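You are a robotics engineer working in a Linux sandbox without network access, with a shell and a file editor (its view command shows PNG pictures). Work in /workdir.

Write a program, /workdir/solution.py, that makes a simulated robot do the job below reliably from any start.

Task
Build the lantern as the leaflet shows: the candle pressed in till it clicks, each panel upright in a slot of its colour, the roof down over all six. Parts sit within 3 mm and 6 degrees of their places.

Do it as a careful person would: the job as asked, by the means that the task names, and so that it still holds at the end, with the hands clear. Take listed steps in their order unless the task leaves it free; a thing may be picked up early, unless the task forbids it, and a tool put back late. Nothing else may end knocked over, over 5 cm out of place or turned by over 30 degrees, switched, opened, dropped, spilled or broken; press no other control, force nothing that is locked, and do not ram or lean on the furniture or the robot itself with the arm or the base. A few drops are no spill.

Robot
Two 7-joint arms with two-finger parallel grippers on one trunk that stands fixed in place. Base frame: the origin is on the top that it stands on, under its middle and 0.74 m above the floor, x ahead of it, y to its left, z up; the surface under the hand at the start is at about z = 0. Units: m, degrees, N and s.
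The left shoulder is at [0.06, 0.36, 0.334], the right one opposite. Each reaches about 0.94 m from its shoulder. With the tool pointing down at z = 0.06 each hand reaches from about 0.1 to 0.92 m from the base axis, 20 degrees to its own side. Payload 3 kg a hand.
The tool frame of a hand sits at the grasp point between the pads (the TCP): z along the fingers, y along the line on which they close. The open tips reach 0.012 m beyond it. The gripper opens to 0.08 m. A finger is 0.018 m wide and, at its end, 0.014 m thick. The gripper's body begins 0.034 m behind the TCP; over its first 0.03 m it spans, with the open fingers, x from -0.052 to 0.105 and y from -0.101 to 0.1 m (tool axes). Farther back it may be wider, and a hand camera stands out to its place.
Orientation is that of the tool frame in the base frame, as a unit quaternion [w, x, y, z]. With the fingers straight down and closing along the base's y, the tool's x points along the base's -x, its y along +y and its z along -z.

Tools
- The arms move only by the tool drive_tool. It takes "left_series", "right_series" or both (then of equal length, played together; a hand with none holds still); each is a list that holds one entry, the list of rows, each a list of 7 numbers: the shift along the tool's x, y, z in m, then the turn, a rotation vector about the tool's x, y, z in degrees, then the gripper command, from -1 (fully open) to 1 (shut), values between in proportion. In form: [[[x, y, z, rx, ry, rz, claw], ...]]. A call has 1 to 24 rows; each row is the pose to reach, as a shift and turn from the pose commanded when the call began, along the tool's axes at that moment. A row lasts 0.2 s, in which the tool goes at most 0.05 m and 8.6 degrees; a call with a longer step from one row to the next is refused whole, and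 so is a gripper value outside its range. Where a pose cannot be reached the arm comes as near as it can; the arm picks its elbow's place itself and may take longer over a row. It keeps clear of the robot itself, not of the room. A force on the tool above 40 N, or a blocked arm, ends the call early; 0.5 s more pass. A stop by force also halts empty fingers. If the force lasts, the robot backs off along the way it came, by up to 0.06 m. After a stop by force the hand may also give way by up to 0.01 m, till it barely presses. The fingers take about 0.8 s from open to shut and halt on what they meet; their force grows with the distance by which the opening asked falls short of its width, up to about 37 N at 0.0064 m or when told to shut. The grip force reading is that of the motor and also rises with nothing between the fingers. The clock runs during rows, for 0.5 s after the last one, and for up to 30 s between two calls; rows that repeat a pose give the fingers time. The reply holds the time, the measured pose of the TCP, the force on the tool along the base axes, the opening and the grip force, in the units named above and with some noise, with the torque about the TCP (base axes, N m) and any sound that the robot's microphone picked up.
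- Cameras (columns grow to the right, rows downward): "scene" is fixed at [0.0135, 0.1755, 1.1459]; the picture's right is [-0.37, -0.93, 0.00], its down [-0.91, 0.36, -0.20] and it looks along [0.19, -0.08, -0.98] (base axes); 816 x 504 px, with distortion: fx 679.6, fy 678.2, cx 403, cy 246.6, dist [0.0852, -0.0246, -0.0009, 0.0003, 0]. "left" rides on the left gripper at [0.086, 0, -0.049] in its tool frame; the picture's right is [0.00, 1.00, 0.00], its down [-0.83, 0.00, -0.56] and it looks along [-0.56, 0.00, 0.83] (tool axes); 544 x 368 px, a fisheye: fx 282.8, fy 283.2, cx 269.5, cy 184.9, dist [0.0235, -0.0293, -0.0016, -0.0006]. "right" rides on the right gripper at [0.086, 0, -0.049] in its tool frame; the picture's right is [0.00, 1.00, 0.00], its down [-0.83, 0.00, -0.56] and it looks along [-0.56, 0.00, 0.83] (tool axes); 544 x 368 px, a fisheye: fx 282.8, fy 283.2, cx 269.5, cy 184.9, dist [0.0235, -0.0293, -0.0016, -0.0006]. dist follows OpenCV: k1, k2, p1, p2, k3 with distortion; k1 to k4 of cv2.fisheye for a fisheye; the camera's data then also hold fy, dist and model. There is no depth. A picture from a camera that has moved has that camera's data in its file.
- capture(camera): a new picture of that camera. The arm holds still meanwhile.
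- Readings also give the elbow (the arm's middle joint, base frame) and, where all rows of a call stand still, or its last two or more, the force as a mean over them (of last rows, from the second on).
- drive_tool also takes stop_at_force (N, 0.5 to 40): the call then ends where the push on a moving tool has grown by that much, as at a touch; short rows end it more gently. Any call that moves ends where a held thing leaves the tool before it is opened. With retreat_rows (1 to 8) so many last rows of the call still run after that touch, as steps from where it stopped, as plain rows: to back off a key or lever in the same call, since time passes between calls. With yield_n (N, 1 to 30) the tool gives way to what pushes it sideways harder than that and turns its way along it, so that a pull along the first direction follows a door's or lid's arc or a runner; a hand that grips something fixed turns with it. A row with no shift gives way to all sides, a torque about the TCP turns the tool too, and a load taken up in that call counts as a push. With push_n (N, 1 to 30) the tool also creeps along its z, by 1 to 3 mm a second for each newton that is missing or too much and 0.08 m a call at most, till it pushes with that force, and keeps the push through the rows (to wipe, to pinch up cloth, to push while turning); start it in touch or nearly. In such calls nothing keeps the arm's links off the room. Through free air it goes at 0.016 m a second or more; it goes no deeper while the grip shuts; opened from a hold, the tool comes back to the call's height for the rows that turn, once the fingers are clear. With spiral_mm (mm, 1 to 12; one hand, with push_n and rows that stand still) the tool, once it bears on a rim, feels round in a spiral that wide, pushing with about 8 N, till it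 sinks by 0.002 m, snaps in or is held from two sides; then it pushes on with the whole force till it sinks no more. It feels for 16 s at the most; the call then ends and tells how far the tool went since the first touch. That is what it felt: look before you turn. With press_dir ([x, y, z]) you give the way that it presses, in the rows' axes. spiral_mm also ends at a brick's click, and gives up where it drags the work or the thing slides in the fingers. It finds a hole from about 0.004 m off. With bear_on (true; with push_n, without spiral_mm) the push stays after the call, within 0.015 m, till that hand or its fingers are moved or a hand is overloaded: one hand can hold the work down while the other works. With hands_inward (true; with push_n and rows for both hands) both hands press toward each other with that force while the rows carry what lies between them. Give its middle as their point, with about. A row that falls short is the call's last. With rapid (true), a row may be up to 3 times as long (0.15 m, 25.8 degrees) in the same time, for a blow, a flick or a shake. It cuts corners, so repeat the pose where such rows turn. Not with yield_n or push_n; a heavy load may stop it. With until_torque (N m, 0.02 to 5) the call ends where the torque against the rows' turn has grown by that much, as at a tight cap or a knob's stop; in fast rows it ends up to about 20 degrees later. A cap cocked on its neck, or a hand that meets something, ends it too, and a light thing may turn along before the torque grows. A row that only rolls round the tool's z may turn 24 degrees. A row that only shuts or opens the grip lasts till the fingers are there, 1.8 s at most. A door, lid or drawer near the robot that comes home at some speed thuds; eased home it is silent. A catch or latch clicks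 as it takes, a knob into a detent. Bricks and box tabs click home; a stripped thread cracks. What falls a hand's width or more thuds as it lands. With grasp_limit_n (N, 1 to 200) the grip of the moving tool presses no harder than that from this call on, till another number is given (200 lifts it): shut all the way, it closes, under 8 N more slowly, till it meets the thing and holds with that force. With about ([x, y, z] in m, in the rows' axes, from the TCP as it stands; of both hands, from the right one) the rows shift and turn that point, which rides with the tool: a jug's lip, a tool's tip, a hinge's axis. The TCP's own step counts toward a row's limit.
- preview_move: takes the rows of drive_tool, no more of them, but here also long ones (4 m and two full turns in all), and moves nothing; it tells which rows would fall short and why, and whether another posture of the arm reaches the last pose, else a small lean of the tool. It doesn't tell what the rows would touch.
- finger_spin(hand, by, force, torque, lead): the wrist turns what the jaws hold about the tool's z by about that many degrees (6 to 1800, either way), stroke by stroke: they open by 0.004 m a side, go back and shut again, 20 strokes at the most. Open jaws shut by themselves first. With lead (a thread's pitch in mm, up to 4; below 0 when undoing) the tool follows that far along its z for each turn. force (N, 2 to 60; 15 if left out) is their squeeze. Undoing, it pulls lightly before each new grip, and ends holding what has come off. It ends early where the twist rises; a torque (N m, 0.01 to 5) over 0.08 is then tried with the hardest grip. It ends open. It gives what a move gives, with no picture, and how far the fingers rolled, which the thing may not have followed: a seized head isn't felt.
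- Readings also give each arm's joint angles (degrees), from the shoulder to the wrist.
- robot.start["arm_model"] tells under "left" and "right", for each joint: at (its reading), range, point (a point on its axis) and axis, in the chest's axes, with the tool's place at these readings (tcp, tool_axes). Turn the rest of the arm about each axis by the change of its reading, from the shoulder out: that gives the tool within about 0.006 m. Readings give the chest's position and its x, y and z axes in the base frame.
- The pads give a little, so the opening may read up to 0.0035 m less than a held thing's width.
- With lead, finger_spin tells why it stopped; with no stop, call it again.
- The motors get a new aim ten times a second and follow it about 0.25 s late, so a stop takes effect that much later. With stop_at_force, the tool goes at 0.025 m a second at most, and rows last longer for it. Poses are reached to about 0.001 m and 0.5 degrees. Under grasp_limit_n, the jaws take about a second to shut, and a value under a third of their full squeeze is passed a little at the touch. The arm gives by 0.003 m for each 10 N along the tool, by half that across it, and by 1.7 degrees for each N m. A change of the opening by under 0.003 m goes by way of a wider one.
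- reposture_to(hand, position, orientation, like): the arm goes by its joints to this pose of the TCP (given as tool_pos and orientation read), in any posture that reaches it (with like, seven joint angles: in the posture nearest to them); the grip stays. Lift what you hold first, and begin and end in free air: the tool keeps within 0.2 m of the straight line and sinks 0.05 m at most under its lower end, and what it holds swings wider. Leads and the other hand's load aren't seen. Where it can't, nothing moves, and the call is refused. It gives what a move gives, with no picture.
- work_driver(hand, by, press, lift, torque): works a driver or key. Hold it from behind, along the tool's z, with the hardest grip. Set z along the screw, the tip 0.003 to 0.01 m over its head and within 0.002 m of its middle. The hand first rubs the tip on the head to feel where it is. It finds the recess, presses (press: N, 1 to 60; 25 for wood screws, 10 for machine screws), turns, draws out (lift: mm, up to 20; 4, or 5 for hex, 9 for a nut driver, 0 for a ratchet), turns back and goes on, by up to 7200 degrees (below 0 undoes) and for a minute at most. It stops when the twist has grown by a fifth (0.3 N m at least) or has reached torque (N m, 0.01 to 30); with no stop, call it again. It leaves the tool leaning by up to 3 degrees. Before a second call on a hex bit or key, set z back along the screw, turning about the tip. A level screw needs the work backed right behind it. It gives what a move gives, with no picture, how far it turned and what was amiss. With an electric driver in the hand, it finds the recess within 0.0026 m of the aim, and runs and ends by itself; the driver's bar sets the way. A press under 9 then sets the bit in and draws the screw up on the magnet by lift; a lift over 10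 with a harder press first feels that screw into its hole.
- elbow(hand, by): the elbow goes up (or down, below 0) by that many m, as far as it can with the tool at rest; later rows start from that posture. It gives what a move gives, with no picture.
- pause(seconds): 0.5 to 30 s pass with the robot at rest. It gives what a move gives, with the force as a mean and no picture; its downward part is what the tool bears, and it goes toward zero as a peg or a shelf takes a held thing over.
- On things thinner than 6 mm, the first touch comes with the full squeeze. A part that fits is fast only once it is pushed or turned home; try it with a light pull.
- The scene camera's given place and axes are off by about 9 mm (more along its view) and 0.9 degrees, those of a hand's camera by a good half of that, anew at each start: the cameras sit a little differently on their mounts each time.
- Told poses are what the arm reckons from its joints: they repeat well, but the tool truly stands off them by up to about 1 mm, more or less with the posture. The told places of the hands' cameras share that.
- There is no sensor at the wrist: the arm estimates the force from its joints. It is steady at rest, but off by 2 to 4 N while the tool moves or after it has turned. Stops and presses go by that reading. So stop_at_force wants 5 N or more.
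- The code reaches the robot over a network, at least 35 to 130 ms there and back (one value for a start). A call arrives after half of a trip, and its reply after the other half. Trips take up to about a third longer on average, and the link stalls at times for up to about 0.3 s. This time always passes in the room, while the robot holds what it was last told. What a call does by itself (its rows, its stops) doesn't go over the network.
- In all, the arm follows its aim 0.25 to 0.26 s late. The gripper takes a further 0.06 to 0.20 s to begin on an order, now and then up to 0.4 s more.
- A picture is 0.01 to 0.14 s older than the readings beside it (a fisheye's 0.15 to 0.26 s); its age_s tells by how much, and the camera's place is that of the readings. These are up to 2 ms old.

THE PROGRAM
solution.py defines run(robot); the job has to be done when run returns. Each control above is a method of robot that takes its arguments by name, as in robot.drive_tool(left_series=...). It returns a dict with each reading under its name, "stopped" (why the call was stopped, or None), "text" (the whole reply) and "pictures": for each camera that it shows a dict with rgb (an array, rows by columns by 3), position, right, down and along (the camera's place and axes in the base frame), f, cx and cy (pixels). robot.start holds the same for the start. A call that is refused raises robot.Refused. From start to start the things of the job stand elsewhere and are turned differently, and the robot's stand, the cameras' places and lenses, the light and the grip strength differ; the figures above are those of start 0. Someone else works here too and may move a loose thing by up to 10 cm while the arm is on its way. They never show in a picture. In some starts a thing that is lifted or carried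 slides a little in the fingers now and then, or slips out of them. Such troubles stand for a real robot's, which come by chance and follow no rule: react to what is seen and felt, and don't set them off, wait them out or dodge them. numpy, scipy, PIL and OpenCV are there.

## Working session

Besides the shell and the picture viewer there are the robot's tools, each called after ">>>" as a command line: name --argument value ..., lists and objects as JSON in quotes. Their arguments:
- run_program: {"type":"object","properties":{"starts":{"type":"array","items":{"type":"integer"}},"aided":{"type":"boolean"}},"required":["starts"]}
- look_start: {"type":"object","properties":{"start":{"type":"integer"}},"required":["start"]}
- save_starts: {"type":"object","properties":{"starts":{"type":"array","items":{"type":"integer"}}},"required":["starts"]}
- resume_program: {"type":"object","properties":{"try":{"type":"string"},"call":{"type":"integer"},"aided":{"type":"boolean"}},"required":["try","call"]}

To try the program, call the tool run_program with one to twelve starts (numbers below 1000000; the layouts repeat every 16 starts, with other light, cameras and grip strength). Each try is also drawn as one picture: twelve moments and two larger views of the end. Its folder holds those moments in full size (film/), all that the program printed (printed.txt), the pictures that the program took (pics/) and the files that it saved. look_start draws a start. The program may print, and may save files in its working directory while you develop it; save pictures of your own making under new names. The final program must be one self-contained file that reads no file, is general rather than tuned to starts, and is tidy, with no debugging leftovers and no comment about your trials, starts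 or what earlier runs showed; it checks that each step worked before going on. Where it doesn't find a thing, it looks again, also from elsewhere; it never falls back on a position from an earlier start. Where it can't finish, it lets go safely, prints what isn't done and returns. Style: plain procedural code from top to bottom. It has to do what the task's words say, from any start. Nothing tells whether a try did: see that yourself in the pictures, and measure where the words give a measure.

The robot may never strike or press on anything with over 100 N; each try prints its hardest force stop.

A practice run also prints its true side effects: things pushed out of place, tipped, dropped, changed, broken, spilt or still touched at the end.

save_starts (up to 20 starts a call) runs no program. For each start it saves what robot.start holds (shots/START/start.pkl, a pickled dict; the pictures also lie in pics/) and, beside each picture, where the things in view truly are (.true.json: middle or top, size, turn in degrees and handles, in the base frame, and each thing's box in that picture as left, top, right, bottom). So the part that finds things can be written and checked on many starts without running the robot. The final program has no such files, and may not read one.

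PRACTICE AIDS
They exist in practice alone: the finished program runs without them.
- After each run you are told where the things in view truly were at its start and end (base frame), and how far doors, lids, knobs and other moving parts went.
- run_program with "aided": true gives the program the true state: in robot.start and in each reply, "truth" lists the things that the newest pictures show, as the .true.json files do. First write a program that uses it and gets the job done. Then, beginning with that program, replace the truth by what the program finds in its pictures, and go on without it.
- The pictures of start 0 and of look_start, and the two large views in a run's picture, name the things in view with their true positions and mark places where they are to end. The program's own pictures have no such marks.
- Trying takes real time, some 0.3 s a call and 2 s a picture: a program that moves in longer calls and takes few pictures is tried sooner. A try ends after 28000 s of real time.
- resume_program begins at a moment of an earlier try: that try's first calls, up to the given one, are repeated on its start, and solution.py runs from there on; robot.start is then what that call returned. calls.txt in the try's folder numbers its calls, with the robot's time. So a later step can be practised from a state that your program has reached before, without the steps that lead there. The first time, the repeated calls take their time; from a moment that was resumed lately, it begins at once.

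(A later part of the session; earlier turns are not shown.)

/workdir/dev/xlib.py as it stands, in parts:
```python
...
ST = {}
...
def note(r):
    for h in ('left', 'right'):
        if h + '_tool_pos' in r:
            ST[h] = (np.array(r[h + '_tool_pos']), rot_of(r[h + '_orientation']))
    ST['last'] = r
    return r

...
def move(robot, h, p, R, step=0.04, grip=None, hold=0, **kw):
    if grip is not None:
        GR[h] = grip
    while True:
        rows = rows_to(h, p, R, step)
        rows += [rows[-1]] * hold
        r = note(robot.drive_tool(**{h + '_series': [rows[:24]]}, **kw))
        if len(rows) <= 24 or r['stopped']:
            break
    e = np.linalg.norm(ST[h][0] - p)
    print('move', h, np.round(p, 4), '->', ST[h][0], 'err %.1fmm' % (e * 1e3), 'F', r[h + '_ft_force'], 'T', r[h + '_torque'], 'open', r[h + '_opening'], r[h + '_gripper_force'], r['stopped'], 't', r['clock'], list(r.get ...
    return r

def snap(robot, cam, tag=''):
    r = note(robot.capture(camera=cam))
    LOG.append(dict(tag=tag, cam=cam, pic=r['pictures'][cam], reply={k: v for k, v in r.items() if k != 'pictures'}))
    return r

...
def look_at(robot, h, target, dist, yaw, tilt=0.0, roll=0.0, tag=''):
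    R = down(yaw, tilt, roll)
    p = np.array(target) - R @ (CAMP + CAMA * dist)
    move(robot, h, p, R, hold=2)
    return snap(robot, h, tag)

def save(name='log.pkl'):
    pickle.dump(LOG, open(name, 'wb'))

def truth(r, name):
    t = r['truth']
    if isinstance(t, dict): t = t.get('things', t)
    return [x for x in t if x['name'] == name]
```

View /workdir/view/a.png

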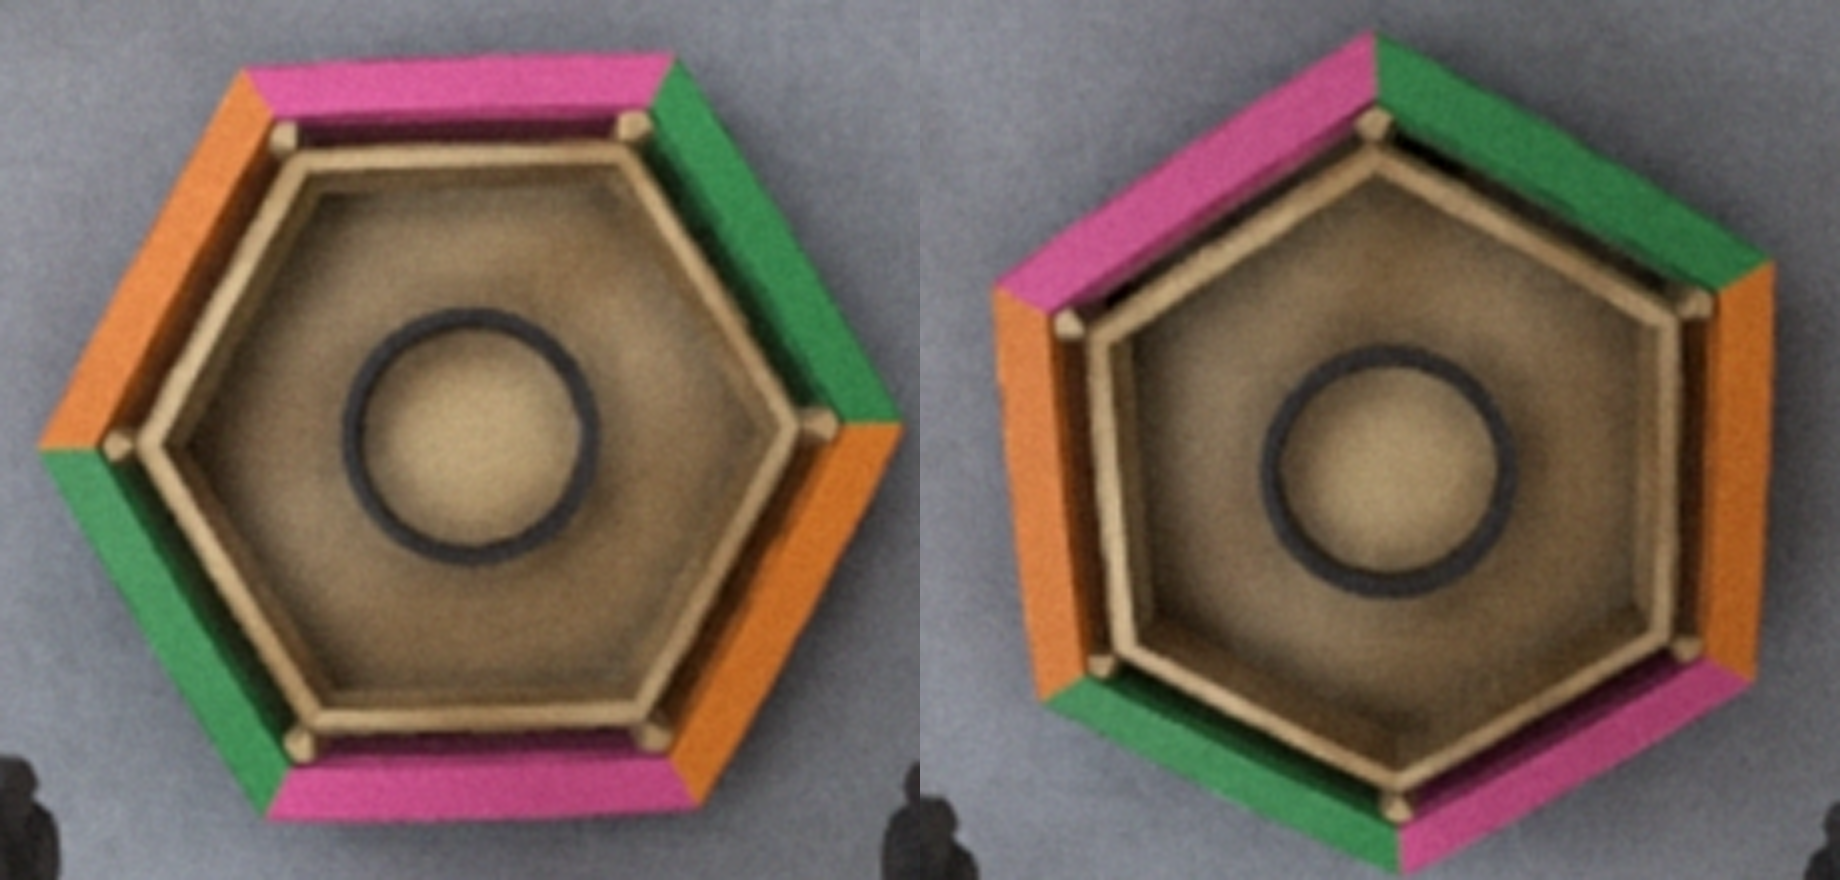

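```bash
cd /workdir/dev; cat > kin.py <<'E'
import numpy as np
from scipy.spatial.transform import Rotation as Rot
ARM = {}
def load_arms(start):
    for h in ('left','right'):
        m = start['arm_model'][h]
        ax = np.array(m['axis']); ax /= np.linalg.norm(ax,axis=1)[:,None]
        c = np.array(start['chest position'])
        ARM[h] = dict(at=np.radians(m['at']), lim=np.radians(m['range']), pt=np.array(m['point'])+c, ax=ax, tcp=np.array(m['tcp'])+c,
                      R=Rot.from_matrix(np.array(m['tool_axes']).T).as_matrix())
def skew(a): return np.array([[0,-a[2],a[1]],[a[2],0,-a[0]],[-a[1],a[0],0]])
def fk(h,q):
    a=ARM[h]; q=np.atleast_2d(q); n=len(q)
    R=np.tile(np.eye(3),(n,1,1)); t=np.zeros((n,3)); P=np.zeros((n,7,3)); A=np.zeros((n,7,3))
    for j in range(7):
        P[:,j]=R@a['pt'][j]+t; A[:,j]=R@a['ax'][j]
        d=(q[:,j]-a['at'][j])[:,None,None]; K=skew(a['ax'][j])
        R=R@(np.eye(3)+np.sin(d)*K+(1-np.cos(d))*(K@K))
        t=P[:,j]-R@a['pt'][j]
    return R@a['tcp']+t, R@a['R'], P, A
def ik(h,p,R,q,its=40,margin=np.radians(3)):
    a=ARM[h]; q=np.array(q,float).reshape(-1,7)
    for _ in range(its):
        pp,RR,P,A=fk(h,q)
        e=np.concatenate([p-pp,0.3*Rot.from_matrix(R@RR.transpose(0,2,1)).as_rotvec()],1)
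        J=np.concatenate([np.cross(A,pp[:,None]-P),0.3*A],2).transpose(0,2,1)
        for k in range(2):
            dq=(J.transpose(0,2,1)@np.linalg.solve(J@J.transpose(0,2,1)+1e-4*np.eye(6),e[...,None]))[...,0]
            if k==0:
                blk=((q+dq<a['lim'][:,0]+margin)&(q<=a['lim'][:,0]+margin+1e-9))|((q+dq>a['lim'][:,1]-margin)&(q>=a['lim'][:,1]-margin-1e-9))
                J=J*(~blk)[:,None,:]
        dq*=np.minimum(1,0.35/np.abs(dq).max(1).clip(1e-9))[:,None]
        q=np.clip(q+dq,a['lim'][:,0]+margin,a['lim'][:,1]-margin)
    return q,np.linalg.norm(e,axis=1)<5e-4
def down(yaw, tilt=0.0, roll=0.0):
    return Rot.from_euler('z', yaw, degrees=True).as_matrix() @ np.diag([-1., 1, -1]) @ Rot.from_euler('yx', [tilt, roll], degrees=True).as_matrix()
E
cat > reach.py <<'E'
from kin import *
import pickle,time
s=pickle.load(open('../shots/0/start.pkl','rb')); load_arms(s)
print(fk('right',np.radians([120.8, 68.0, -118.0, 173.8, 68.8, 79.8, -130.1]))[0], fk('right',np.radians([120.8, 68.0, -118.0, 173.8, 68.8, 79.8, -130.1]))[2][0])
rng=np.random.default_rng(0)
h='left'
lim=ARM[h]['lim']
for z in (0.015,0.06,0.11,0.2,0.27,0.35):
  for r in (0.16,0.18,0.2,0.22,0.24,0.26,0.28,0.3,0.33):
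    p=np.array([0.06+r,0.36,z]); 
    out=[]
    seeds=rng.uniform(lim[:,0],lim[:,1],(300,7))
    q,ok=ik(h,p,down(-45),seeds,60)
    P=fk(h,q)[2]
    if ok.any():
        el=P[ok,3]; k=np.argmax(el[:,2])
        print(z,r,ok.sum(),'best elbow',el[k].round(2),np.degrees(q[ok][k]).round())
    else: print(z,r,'none')
E
python3 reach.py
```

```text
[[ 0.31833419 -0.37089803  0.18679237]] [[ 0.06       -0.36        0.3342    ]
 [ 0.06       -0.36        0.3342    ]
 [-0.0900779  -0.10832759  0.45259731]
 [-0.02006901 -0.0834976   0.48856726]
 [ 0.26178914 -0.34320176  0.40265108]
 [ 0.26178914 -0.34320176  0.40265108]
 [ 0.31510257 -0.39190255  0.28450811]]
0.015 0.16 140 best elbow [0.21 0.27 0.61] [  36.   18.  -14.  168.  142.    7. -164.]
0.015 0.18 154 best elbow [0.21 0.27 0.61] [  37.   18.  -14.  167.  135.    6. -156.]
0.015 0.2 132 best elbow [0.22 0.44 0.61] [ -34.   18.   12.  165. -128.    5.   60.]
0.015 0.22 144 best elbow [0.21 0.27 0.61] [  37.   19.  -14.  164.  118.    5. -140.]
0.015 0.24 155 best elbow [0.22 0.29 0.61] [  27.   19.   -7.  162.  111.    2. -135.]
0.015 0.26 148 best elbow [0.24 0.37 0.61] [-18.  20.  31. 171.  51. -13. -85.]
0.015 0.28 165 best elbow [0.23 0.36 0.61] [  7.  17. -14. 171. -28.  -9. -24.]
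0.015 0.3 145 best elbow [0.23 0.36 0.61] [  1.  17.  -4. 169. -10.  -6. -37.]
0.015 0.33 149 best elbow [0.24 0.36 0.61] [ -1.  18.  -1. 164.  -6.  -2. -40.]
0.06 0.16 66 best elbow [0.17 0.35 0.64] [ 158.   -6. -139.  171.  140.   -6. -167.]
0.06 0.18 73 best elbow [0.17 0.35 0.64] [ 146.   -8. -125.  171.  125.   -8. -150.]
0.06 0.2 73 best elbow [0.18 0.38 0.64] [ 133.  -12. -112.  171.  110.  -12. -136.]
0.06 0.22 84 best elbow [0.2  0.34 0.63] [-143.  -14.  127.  163. -125.  -14.   65.]
0.06 0.24 24 best elbow [0.21 0.34 0.62] [-152.  -15.  140.  157. -139.  -15.   84.]
0.06 0.26 153 best elbow [0.12 0.49 0.63] [-98.  19.  74. 171. -79.  18.   9.]
0.06 0.28 160 best elbow [0.15 0.29 0.64] [-106.   -8.  123.  171.   57.    8.  -85.]
0.06 0.3 150 best elbow [0.16 0.33 0.64] [-141.   -5.  150.  171.   29.    5.  -65.]
0.06 0.33 158 best elbow [0.18 0.36 0.64] [ -5.   6.   4. 167.  -4.   7. -42.]
0.11 0.16 33 best elbow [0.11 0.39 0.66] [  52.   -9.  -43.  169.  161.  -19. -198.]
0.11 0.18 40 best elbow [0.13 0.39 0.65] [  67.   -7.  -59.  165.  161.  -19. -199.]
0.11 0.2 36 best elbow [0.14 0.39 0.65] [  88.   -7.  -81.  162.  161.  -20. -200.]
0.11 0.22 40 best elbow [0.15 0.39 0.65] [ 109.   -7. -103.  158.  161.  -22. -201.]
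0.11 0.24 29 best elbow [0.17 0.39 0.64] [ 125.   -8. -119.  154.  161.  -23. -201.]
0.11 0.26 36 best elbow [0.18 0.33 0.64] [  44.   10.  -50.  151. -161.  -24.  112.]
0.11 0.28 145 best elbow [0.19 0.39 0.63] [ -37.   12.   43.  147.  160.  -25. -202.]
0.11 0.3 154 best elbow [0.07 0.26 0.64] [-51. -19.  65. 171.  46.  24. -76.]
0.11 0.33 165 best elbow [0.11 0.36 0.66] [ -0.  -6.   0. 169.   0.  18. -45.]
0.2 0.16 none
0.2 0.18 none
0.2 0.2 none
0.2 0.22 none
0.2 0.24 none
0.2 0.26 none
0.2 0.28 144 best elbow [-0.06  0.59  0.54] [-133.   58.  122.  171.  -54.   63.   -7.]
0.2 0.3 146 best elbow [-0.04  0.45  0.63] [-156.   36.  150.  171.  -25.   44.  -27.]
0.2 0.33 145 best elbow [-0.    0.35  0.65] [ -2. -26.   2. 167.   2.  39. -46.]
0.27 0.16 none
0.27 0.18 none
0.27 0.2 none
0.27 0.22 none
0.27 0.24 149 best elbow [-0.11  0.61  0.46] [-135.   78.  134.  171.  -44.   84.   -6.]
0.27 0.26 138 best elbow [-0.13  0.49  0.56] [-156.   58.  153.  171.  -24.   66.  -25.]
0.27 0.28 150 best elbow [-0.12  0.36  0.61] [  0. -48.  -0. 169.  -0.  58. -45.]
0.27 0.3 136 best elbow [-0.09  0.36  0.62] [  0. -42.  -0. 166.  -0.  56. -45.]
0.27 0.33 152 best elbow [-0.06  0.35  0.64] [ -4. -35.   4. 162.   3.  53. -47.]
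0.35 0.16 153 best elbow [-0.25  0.36  0.45] [  0. -84.  -0. 170.  -0.  94. -45.]
0.35 0.18 145 best elbow [-0.23  0.35  0.48] [ -1. -78.   1. 169.   1.  89. -46.]
0.35 0.2 128 best elbow [-0.22  0.36  0.51] [ -0. -73.   0. 168.   0.  85. -45.]
0.35 0.22 147 best elbow [-0.2   0.35  0.53] [ -2. -67.   1. 166.   1.  82. -46.]
0.35 0.24 149 best elbow [-0.18  0.37  0.55] [  1. -62.  -1. 164.  -1.  78. -44.]
0.35 0.26 138 best elbow [-0.16  0.33  0.57] [ -6. -57.   5. 162.   4.  75. -49.]
0.35 0.28 155 best elbow [-0.14  0.36  0.59] [  1. -52.  -1. 160.  -1.  73. -44.]
0.35 0.3 156 best elbow [-0.12  0.37  0.61] [  2. -48.  -2. 157.  -2.  70. -43.]
0.35 0.33 138 best elbow [-0.08  0.37  0.63] [  2. -41.  -2. 153.  -1.  68. -44.]
```

```bash
cd /workdir/dev; python3 - <<'E'
s=open('xlib.py').read()
s=s.replace("    ST['last'] = r\n","            ST[h + 'q'] = np.radians(r[h + '_joint angles'])\n    ST['last'] = r\n")
s=s.replace("reply={k: v for k, v in r.items() if k != 'pictures'}))","reply={k: v for k, v in r.items() if k != 'pictures'}, st={k: v for k, v in ST.items() if k != 'last'}))")
s=s.replace("r['stopped'], 't', r['clock'], list(r.get('pictures', {})))","r['stopped'], 't', r['clock'], odd(r))")
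s=s.replace("np.round(p, 4), '->', ","")
s+='''
def odd(r):
    return [l for l in r['text'].split('\\n') if not l.startswith(('left_', 'right_', 'chest', 'clock', 'left joints allow', 'right joints allow'))]

def quat(R):
    x, y, z, w = Rot.from_matrix(R).as_quat()
    return [w, x, y, z]
'''
open('xlib.py','w').write(s)
E
cat > e3.py <<'E'
def repost(robot, h, p, R, seed=None):
    q, ok = ik(h, np.array(p), R, ST[h + 'q'] if seed is None else np.radians(seed), 80)
    t0 = ST['last']['clock']; q0 = ST[h + 'q']
    r = note(robot.reposture_to(hand=h, position=list(map(float, p)), orientation=quat(R), like=np.degrees(q[0]).tolist()))
    print('repost', h, ok, np.degrees(q[0]).round(1), r[h + '_joint angles'], 'maxdq %.0f' % np.degrees(np.abs(q[0] - q0).max()), 'dt %.1f' % (r['clock'] - t0), 'err', (ST[h][0] - p).round(4), odd(r))
    return r

def run(robot):
    s = note(robot.start); load_arms(s)
    B = np.array(truth(s, 'lantern base')[0]['centre'])
    C = np.array(truth(s, 'battery candle')[0]['centre'])
    move(robot, 'right', ST['right'][0] + [-0.03, 0, 0.12], down(0))
    repost(robot, 'right', [0.42, -0.35, 0.36], down(0, 34)); snap(robot, 'right', 'survey')
    repost(robot, 'right', [0.33, -0.2, 0.36], down(0, 34)); snap(robot, 'right', 'survey')
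    repost(robot, 'right', [0.33, -0.2, 0.36], down(120, -20)); snap(robot, 'right', 'pole')
    repost(robot, 'right', [0.33, -0.2, 0.30], down(120, -40)); snap(robot, 'right', 'pole')
    repost(robot, 'right', [0.42, -0.35, 0.36], down(60, 0))
    repost(robot, 'left', [0.38, 0.3, 0.36], down(0, 34)); snap(robot, 'left', 'survey')
    repost(robot, 'left', [0.33, 0.15, 0.36], down(0, 34)); snap(robot, 'left', 'survey')
    repost(robot, 'left', [0.33, 0.15, 0.36], down(-150, -10)); snap(robot, 'left', 'pole')
    repost(robot, 'left', [0.35, 0.05, 0.3], down(-90, 0))
    for yaw, tilt, d in [(-90, 34, 0.25), (-90, 34, 0.15), (-30, 34, 0.15), (0, 0, 0.22), (0, 0, 0.15), (-30, 0, 0.15), (-60, 0, 0.14), (-90, 0, 0.14), (-120, 0, 0.14), (-150, 0, 0.22), (-180, 0, 0.25), (-90, 0, 0.25), (-90, -25, 0.2)]:
        look_at(robot, 'left', B, d, yaw, tilt, tag='base')
    move(robot, 'left', [0.35, 0.05, 0.2], down(-90, 0))
    for yaw, tilt, d, off in [(0, 0, 0.13, [-0.05, 0, 0]), (0, 20, 0.12, [-0.05, 0, 0]), (0, 20, 0.12, [0, -0.055, 0]), (0, -20, 0.13, [-0.05, 0, 0])]:
        look_at(robot, 'left', B + off, d, yaw, tilt, tag='base')
    move(robot, 'left', [0.3, 0.0, 0.2], down(-90, 0))
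    for yaw, tilt, d in [(-90, 0, 0.25), (-90, 34, 0.15), (-90, 0, 0.13), (-120, 0, 0.13), (-120, -30, 0.15)]:
        look_at(robot, 'left', C, d, yaw, tilt, tag='candle')
    move(robot, 'left', [0.3, 0.0, 0.25], down(-90, 0))
    move(robot, 'left', [0.35, 0.1, 0.25], down(-90, 0))
    repost(robot, 'right', [0.36, -0.14, 0.24], down(90, -60)); snap(robot, 'right', 'hand')
    move(robot, 'left', [0.35, 0.1, 0.25], down(0, 0)); snap(robot, 'right', 'hand')
    move(robot, 'left', [0.35, 0.1, 0.25], down(0, 0), grip=1, hold=5); snap(robot, 'right', 'hand'); snap(robot, 'left', 'shut')
    move(robot, 'left', [0.35, 0.1, 0.25], down(-90, 0)); snap(robot, 'right', 'hand')
    move(robot, 'left', [0.35, 0.1, 0.25], down(-90, 0), grip=0.5, hold=5); snap(robot, 'right', 'hand'); snap(robot, 'left', 'half')
    move(robot, 'left', [0.37, 0.12, 0.25], down(0, 0), grip=-1)
    repost(robot, 'right', [0.42, -0.3, 0.3], down(90, 0))
    repost(robot, 'right', [0.36, 0.0, 0.2], down(90, 0)) if False else None
    move(robot, 'left', [0.45, 0.45, 0.35], down(0, 0))
    move(robot, 'right', [0.375, 0.05, 0.25], down(90, 0))
    for p, t in [([0.378, 0.12, 0.1], 0), ([0.378, 0.15, 0.07], -25)]:
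        move(robot, 'right', p, down(90, t), hold=2); snap(robot, 'right', 'holder')
    move(robot, 'right', [0.375, 0.05, 0.25], down(90, 0))
    for yaw, tilt, d in [(90, 34, 0.25), (90, 34, 0.15), (30, 34, 0.15), (0, 0, 0.22), (30, 0, 0.15), (60, 0, 0.14), (90, 0, 0.14), (120, 0, 0.14), (150, 0, 0.22), (180, 0, 0.25)]:
        look_at(robot, 'right', B, d, yaw, tilt, tag='base')
    save()
E
cat xlib.py kin.py e3.py > ../solution.py
```

```text
(no output)
```

>>> run_program --starts '[0]' --aided true

```text
start 0: the program crashed; ended at 4 s after 3 calls; force stops 0; side effects: none; picture: runs/004_start0/film.png
truly, at the start (base frame, m): lantern base middle [0.354, 0.045, 0.012], turned -178.0 degrees; pink panel middle [0.252, 0.201, 0.064], turned -88.0 degrees; orange panel middle [0.247, 0.373, 0.064], turned -88.0 degrees; green panel middle [0.374, 0.426, 0.064], turned -89.0 degrees; pink panel middle [0.376, 0.34, 0.064], turned -89.0 degrees; orange panel middle [0.378, 0.254, 0.064], turned -89.0 degrees; green panel middle [0.25, 0.287, 0.064], turned -88.0 degrees; lantern roof middle [0.337, -0.39, 0.034], turned 140.0 degrees; battery candle middle [0.157, -0.108, 0.02], turned -159.0 degrees; leaflet middle [0.603, 0.053, 0.133], turned -87.0 degrees; candle carton middle [0.64, 0.485, 0.035], turned -84.0 degrees; panel holder middle [0.376, 0.34, 0.012], turned -89.0 degrees; panel holder middle [0.25, 0.287, 0.012], turned -88.0 degrees
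truly, at the end (base frame, m): lantern base middle [0.354, 0.045, 0.012], turned -178.0 degrees; pink panel middle [0.252, 0.201, 0.064], turned -88.0 degrees; orange panel middle [0.247, 0.373, 0.064], turned -88.0 degrees; green panel middle [0.374, 0.426, 0.064], turned -89.0 degrees; pink panel middle [0.376, 0.34, 0.064], turned -89.0 degrees; orange panel middle [0.378, 0.254, 0.064], turned -89.0 degrees; green panel middle [0.25, 0.287, 0.064], turned -88.0 degrees; lantern roof middle [0.337, -0.39, 0.034], turned 140.0 degrees; battery candle middle [0.157, -0.108, 0.02], turned -159.0 degrees; candle carton middle [0.64, 0.485, 0.035], turned -84.0 degrees; lantern kit carton middle [0.63, -0.445, 0.075], turned -94.0 degrees; panel holder middle [0.376, 0.34, 0.012], turned -89.0 degrees
move right [0.4906 0.0382 0.3644] err 1.1mm F [2.4, 0.3, -0.6] T [-0.04, 0.32, -0.06] open 0.08 0.1 None t 1.4 []
repost right [ True] [ 16.8 -11.8 -14.6 125.2  -1.1 100.2   3.5] [15.3, -11.6, -13.2, 125.1, -1.0, 100.3, 3.2] maxdq 40 dt 1.9 err [ 0.     -0.0003 -0.0002] []
Traceback (most recent call last):
  File "solution.py", line 121, in run
    repost(robot, 'right', [0.33, -0.2, 0.36], down(0, 34)); snap(robot, 'right', 'survey')
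    ~~~~~~^^^^^^^^^^^^^^^^^^^^^^^^^^^^^^^^^^^^^^^^^^^^^^^^^
  File "solution.py", line 110, in repost
    t0 = ST['last']['clock']; q0 = ST[h + 'q']
         ~~~~~~~~~~^^^^^^^^^
KeyError: 'clock'
```

```bash
cd /workdir/dev; sed -i "s/^    ST\['last'\] = r/    if 'clock' in r: ST['last'] = r/" xlib.py; cat xlib.py kin.py e3.py > ../solution.py
```

```text
(no output)
```

>>> run_program --starts '[0]' --aided true

```text
start 0: the program ran to its end; ended at 132 s after 106 calls; force stops 0; side effects: none; picture: runs/005_start0/film.png
truly, at the start (base frame, m): lantern base middle [0.354, 0.045, 0.012], turned -178.0 degrees; pink panel middle [0.252, 0.201, 0.064], turned -88.0 degrees; orange panel middle [0.247, 0.373, 0.064], turned -88.0 degrees; green panel middle [0.374, 0.426, 0.064], turned -89.0 degrees; pink panel middle [0.376, 0.34, 0.064], turned -89.0 degrees; orange panel middle [0.378, 0.254, 0.064], turned -89.0 degrees; green panel middle [0.25, 0.287, 0.064], turned -88.0 degrees; lantern roof middle [0.337, -0.39, 0.034], turned 140.0 degrees; battery candle middle [0.157, -0.108, 0.02], turned -159.0 degrees; leaflet middle [0.603, 0.053, 0.133], turned -87.0 degrees; candle carton middle [0.64, 0.485, 0.035], turned -84.0 degrees; panel holder middle [0.376, 0.34, 0.012], turned -89.0 degrees; panel holder middle [0.25, 0.287, 0.012], turned -88.0 degrees
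truly, at the end (base frame, m): lantern base middle [0.354, 0.045, 0.012], turned -178.0 degrees; pink panel middle [0.252, 0.201, 0.064], turned -88.0 degrees; orange panel middle [0.247, 0.373, 0.064], turned -88.0 degrees; green panel middle [0.374, 0.426, 0.064], turned -89.0 degrees; pink panel middle [0.376, 0.34, 0.064], turned -89.0 degrees; orange panel middle [0.378, 0.254, 0.064], turned -89.0 degrees; green panel middle [0.25, 0.287, 0.064], turned -88.0 degrees; lantern roof middle [0.337, -0.39, 0.034], turned 140.0 degrees; battery candle middle [0.157, -0.108, 0.02], turned -159.0 degrees; leaflet middle [0.603, 0.053, 0.133], turned -87.0 degrees; panel holder middle [0.25, 0.287, 0.012], turned -88.0 degrees; panel holder middle [0.376, 0.34, 0.012], turned -89.0 degrees; candle carton middle [0.64, 0.485, 0.035], turned -84.0 degrees
4] maxdq 75 dt 2.7 err [-0.0005  0.      0.0002] []
move left [0.35   0.0998 0.2501] err 0.2mm F [0.4, -0.4, -1.0] T [-0.02, 0.01, 0.01] open 0.08 0.1 None t 85.1 []
move left [0.35   0.0998 0.2502] err 0.3mm F [0.0, -0.2, -1.1] T [0.04, 0.03, 0.06] open 0.0 28.3 None t 87.1 []
move left [0.3498 0.1002 0.2503] err 0.4mm F [0.0, -1.1, -3.3] T [-0.09, 0.01, 0.23] open 0.0 29.4 None t 90.4 []
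move left [0.3499 0.1006 0.249 ] err 1.2mm F [-0.6, -0.5, -3.3] T [-0.07, 0.01, 0.24] open 0.0199 0.0 None t 92.4 []
move left [0.3708 0.119  0.2502] err 1.3mm F [-0.5, 0.1, -0.5] T [0.03, 0.05, 0.0] open 0.08 0.1 None t 95.7 []
repost right [ True] [ 19.4 -30.9  -9.8 153.7  -6.   57.  -75.7] [19.7, -31.0, -10.1, 153.6, -6.1, 57.1, -75.8] maxdq 68 dt 2.5 err [ 0.0002 -0.0003  0.0002] []
move left [0.4497 0.4514 0.3495] err 1.5mm F [0.0, 0.1, -0.2] T [0.04, 0.01, 0.1] open 0.08 0.1 None t 100.6 []
move right [0.3764 0.049  0.2495] err 1.8mm F [1.0, 0.3, 1.3] T [-0.27, -0.06, 0.36] open 0.08 0.0 None t 103.8 []
move right [0.3781 0.1201 0.0995] err 0.5mm F [0.2, 1.1, 1.5] T [-0.33, -0.24, 0.3] open 0.08 0.0 None t 105.9 []
move right [0.3779 0.1502 0.0699] err 0.2mm F [-0.1, 1.1, 2.9] T [-0.47, -0.2, 0.28] open 0.08 0.0 None t 108.7 []
move right [0.3746 0.0495 0.2494] err 0.9mm F [-1.0, 0.8, 1.4] T [-0.39, -0.21, 0.2] open 0.08 0.0 None t 110.6 []
move right [0.3543 0.0877 0.1732] err 0.4mm F [1.7, 1.1, 1.4] T [-0.19, 0.05, 0.14] open 0.08 0.0 None t 112.7 []
move right [0.3534 0.0886 0.0733] err 0.6mm F [0.3, 2.4, 1.3] T [-0.32, -0.18, 0.34] open 0.08 0.1 None t 114.4 []
move right [0.3917 0.0666 0.073 ] err 0.3mm F [1.0, 0.7, -0.9] T [-0.25, 0.05, 0.06] open 0.08 0.0 None t 117.2 []
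move right [0.3161 0.0444 0.145 ] err 0.7mm F [2.9, 0.2, -1.3] T [0.04, 0.34, -0.03] open 0.08 0.1 None t 119.6 []
move right [0.356  0.046  0.0872] err 0.6mm F [2.0, 1.9, -0.3] T [-0.4, 0.19, 0.11] open 0.08 0.0 None t 121.6 []
move right [0.3579 0.0513 0.0786] err 0.3mm F [1.2, 2.1, 0.9] T [-0.51, 0.02, 0.22] open 0.08 0.0 None t 123.6 []
move right [0.3535 0.0522 0.0788] err 0.5mm F [1.8, 3.0, 2.6] T [-0.58, 0.06, 0.34] open 0.08 0.0 None t 125.6 []
move right [0.3507 0.0519 0.079 ] err 0.7mm F [0.4, 3.4, 2.6] T [-0.63, -0.19, 0.39] open 0.08 0.0 None t 127.6 []
move right [0.3867 0.0253 0.145 ] err 0.9mm F [0.8, 2.3, 2.4] T [-0.58, -0.23, 0.32] open 0.08 0.1 None t 129.5 []
move right [0.408  0.0454 0.1697] err 0.6mm F [-0.2, 1.7, 4.5] T [-0.5, -0.32, 0.43] open 0.08 0.0 None t 131.5 []
```

```bash
cd /workdir/runs/005_start0; grep -E "repost|\['" printed.txt | cut -c1-230; cat > /workdir/dev/mont.py <<'E'
import pickle,numpy as np,cv2,sys
def mont(ims,labels,cols,out='/workdir/view/a.png'):
    ims=[np.ascontiguousarray(m) for m in ims]
    H=max(m.shape[0] for m in ims); W=max(m.shape[1] for m in ims)
    ims=[np.pad(m,((0,H-m.shape[0]),(0,W-m.shape[1]),(0,0))) for m in ims]
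    for l,m in zip(labels,ims): cv2.putText(m,str(l),(8,24),0,.7,(0,0,255),2)
    while len(ims)%cols: ims.append(np.zeros_like(ims[0]))
    cv2.imwrite(out,np.vstack([np.hstack(ims[k:k+cols]) for k in range(0,len(ims),cols)]))
if __name__=='__main__':
    L=pickle.load(open(sys.argv[1],'rb')); idx=[int(a) for a in sys.argv[3:]]
    mont([L[i]['pic']['rgb'][:,:,::-1] for i in idx],idx,int(sys.argv[2]))
E
python3 -c "
import pickle
print([(i,l['tag']) for i,l in enumerate(pickle.load(open('log.pkl','rb')))])"; python3 /workdir/dev/mont.py log.pkl 3 1 2 3 5 6 27 28 29 30 31 32 33 36 37 19
```

```text
repost right [ True] [ 16.8 -11.8 -14.6 125.2  -1.1 100.2   3.5] [15.3, -11.6, -13.2, 125.1, -0.8, 100.3, 3.1] maxdq 40 dt 2.5 err [ 0.0002  0.0006 -0.0003] []
repost right [ True] [ 24.3 -22.   -1.9 135.9  11.9  97.7  21. ] [23.2, -21.9, -0.8, 135.8, 12.0, 97.8, 20.6] maxdq 18 dt 1.4 err [ 0.0002  0.0008 -0.0003] []
repost right [ True] [ 46.2 -47.  -23.  154.4   3.6  70.2 -91.1] [46.3, -47.1, -23.0, 154.4, 3.6, 70.3, -91.2] maxdq 112 dt 4.4 err [-0.0002  0.0006 -0.0001] []
repost right [ True] [  51.6  -43.5  -40.3  160.2   14.7   63.1 -105.9] [51.2, -43.3, -39.8, 160.1, 15.0, 63.3, -106.1] maxdq 17 dt 1.5 err [-0.0001  0.0002  0.0002] []
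repost right [ True] [ 16.8 -36.  -13.4 147.7  -8.5  67.7 -50.9] [17.1, -35.9, -13.7, 147.6, -8.6, 67.8, -50.7] maxdq 55 dt 2.3 err [0.0006 0.     0.0001] []
repost left [ True] [ -9.6 -18.5  15.7 131.5   7.2 100.4   3. ] [-7.6, -18.5, 14.0, 131.6, 6.9, 100.1, 3.5] maxdq 38 dt 1.7 err [ 0.0003 -0.0001 -0.0002] []
repost left [ True] [  0.4 -20.2  25.1 132.2  20.6  98.6  18.9] [1.4, -20.1, 24.4, 132.2, 20.3, 98.5, 19.2] maxdq 15 dt 1.4 err [-0.0006 -0.0003 -0.0004] []
repost left [ True] [  29.3  -35.8    3.4  147.6   11.3   73.1 -121.8] [29.5, -35.8, 3.2, 147.6, 11.2, 73.2, -121.8] maxdq 141 dt 4.3 err [-0.0003  0.0001  0.0004] []
repost left [ True] [ 17.9 -21.6  28.1 143.8  12.1  56.  -52.6] [19.7, -21.4, 26.4, 144.0, 11.2, 55.7, -51.9] maxdq 69 dt 2.6 err [-0.0004  0.0002 -0.0005] []
repost right [ True] [  72.3  -39.8  -55.3  168.4   61.6   27.6 -126.1] [72.0, -39.8, -54.9, 168.5, 62.2, 27.6, -126.4] maxdq 75 dt 2.7 err [-0.0005  0.      0.0002] []
repost right [ True] [ 19.4 -30.9  -9.8 153.7  -6.   57.  -75.7] [19.7, -31.0, -10.1, 153.6, -6.1, 57.1, -75.8] maxdq 68 dt 2.5 err [ 0.0002 -0.0003  0.0002] []
[(0, 'survey'), (1, 'survey'), (2, 'pole'), (3, 'pole'), (4, 'survey'), (5, 'survey'), (6, 'pole'), (7, 'base'), (8, 'base'), (9, 'base'), (10, 'base'), (11, 'base'), (12, 'base'), (13, 'base'), (14, 'base'), (15, 'base'), (16, 'base'), (17, 'base'), (18, 'base'), (19, 'base'), (20, 'base'), (21, 'base'), (22, 'base'), (23, 'base'), (24, 'candle'), (25, 'candle'), (26, 'candle'), (27, 'candle'), (28, 'candle'), (29, 'hand'), (30, 'hand'), (31, 'hand'), (32, 'shut'), (33, 'hand'), (34, 'hand'), (35, 'half'), (36, 'holder'), (37, 'holder'), (38, 'base'), (39, 'base'), (40, 'base'), (41, 'base'), (42, 'base'), (43, 'base'), (44, 'base'), (45, 'base'), (46, 'base'), (47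, 'base')]
```

View /workdir/view/a.png

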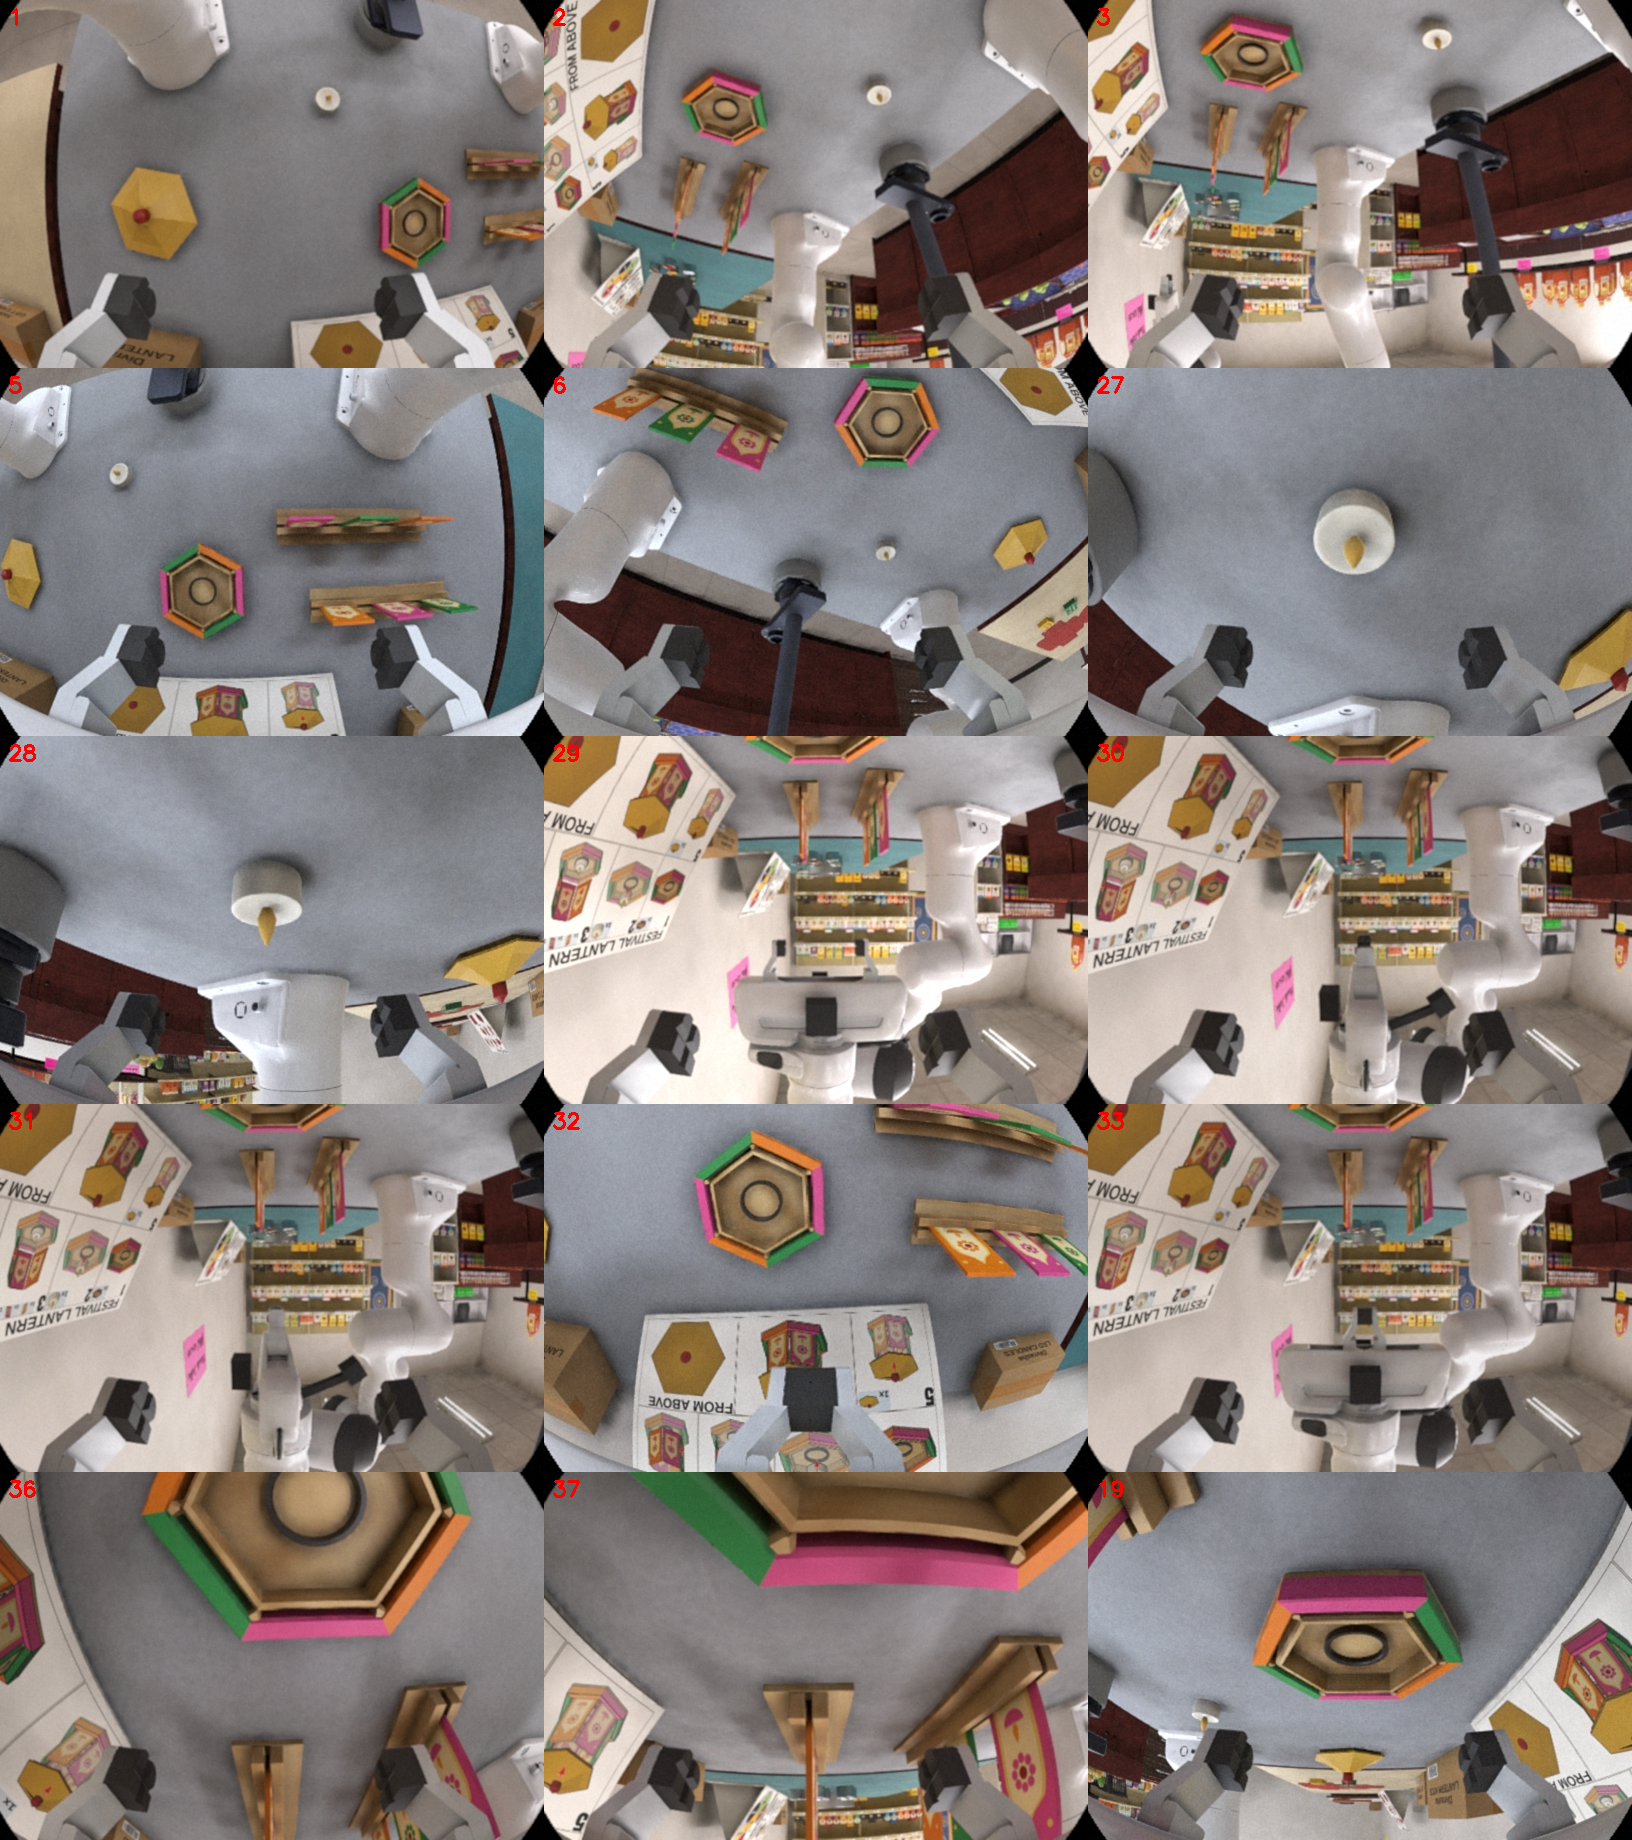

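```bash
cd /workdir/runs/005_start0; python3 -c "
import pickle,numpy as np,cv2,sys
sys.path.insert(0,'/workdir/dev')
from mont import mont
L=pickle.load(open('log.pkl','rb'))
z=lambda i,x0,y0,w,h,f: cv2.resize(L[i]['pic']['rgb'][y0:y0+h,x0:x0+w,::-1],None,fx=f,fy=f,interpolation=cv2.INTER_CUBIC)
mont([z(37,130,0,200,125,4),z(37,195,200,133,83,6),z(22,190,60,200,125,4),z(22,190,185,200,125,4),z(23,100,130,200,125,4),z(19,170,90,200,125,4)],[37,37,22,22,23,19],2)
"
```

```text
(no output)
```

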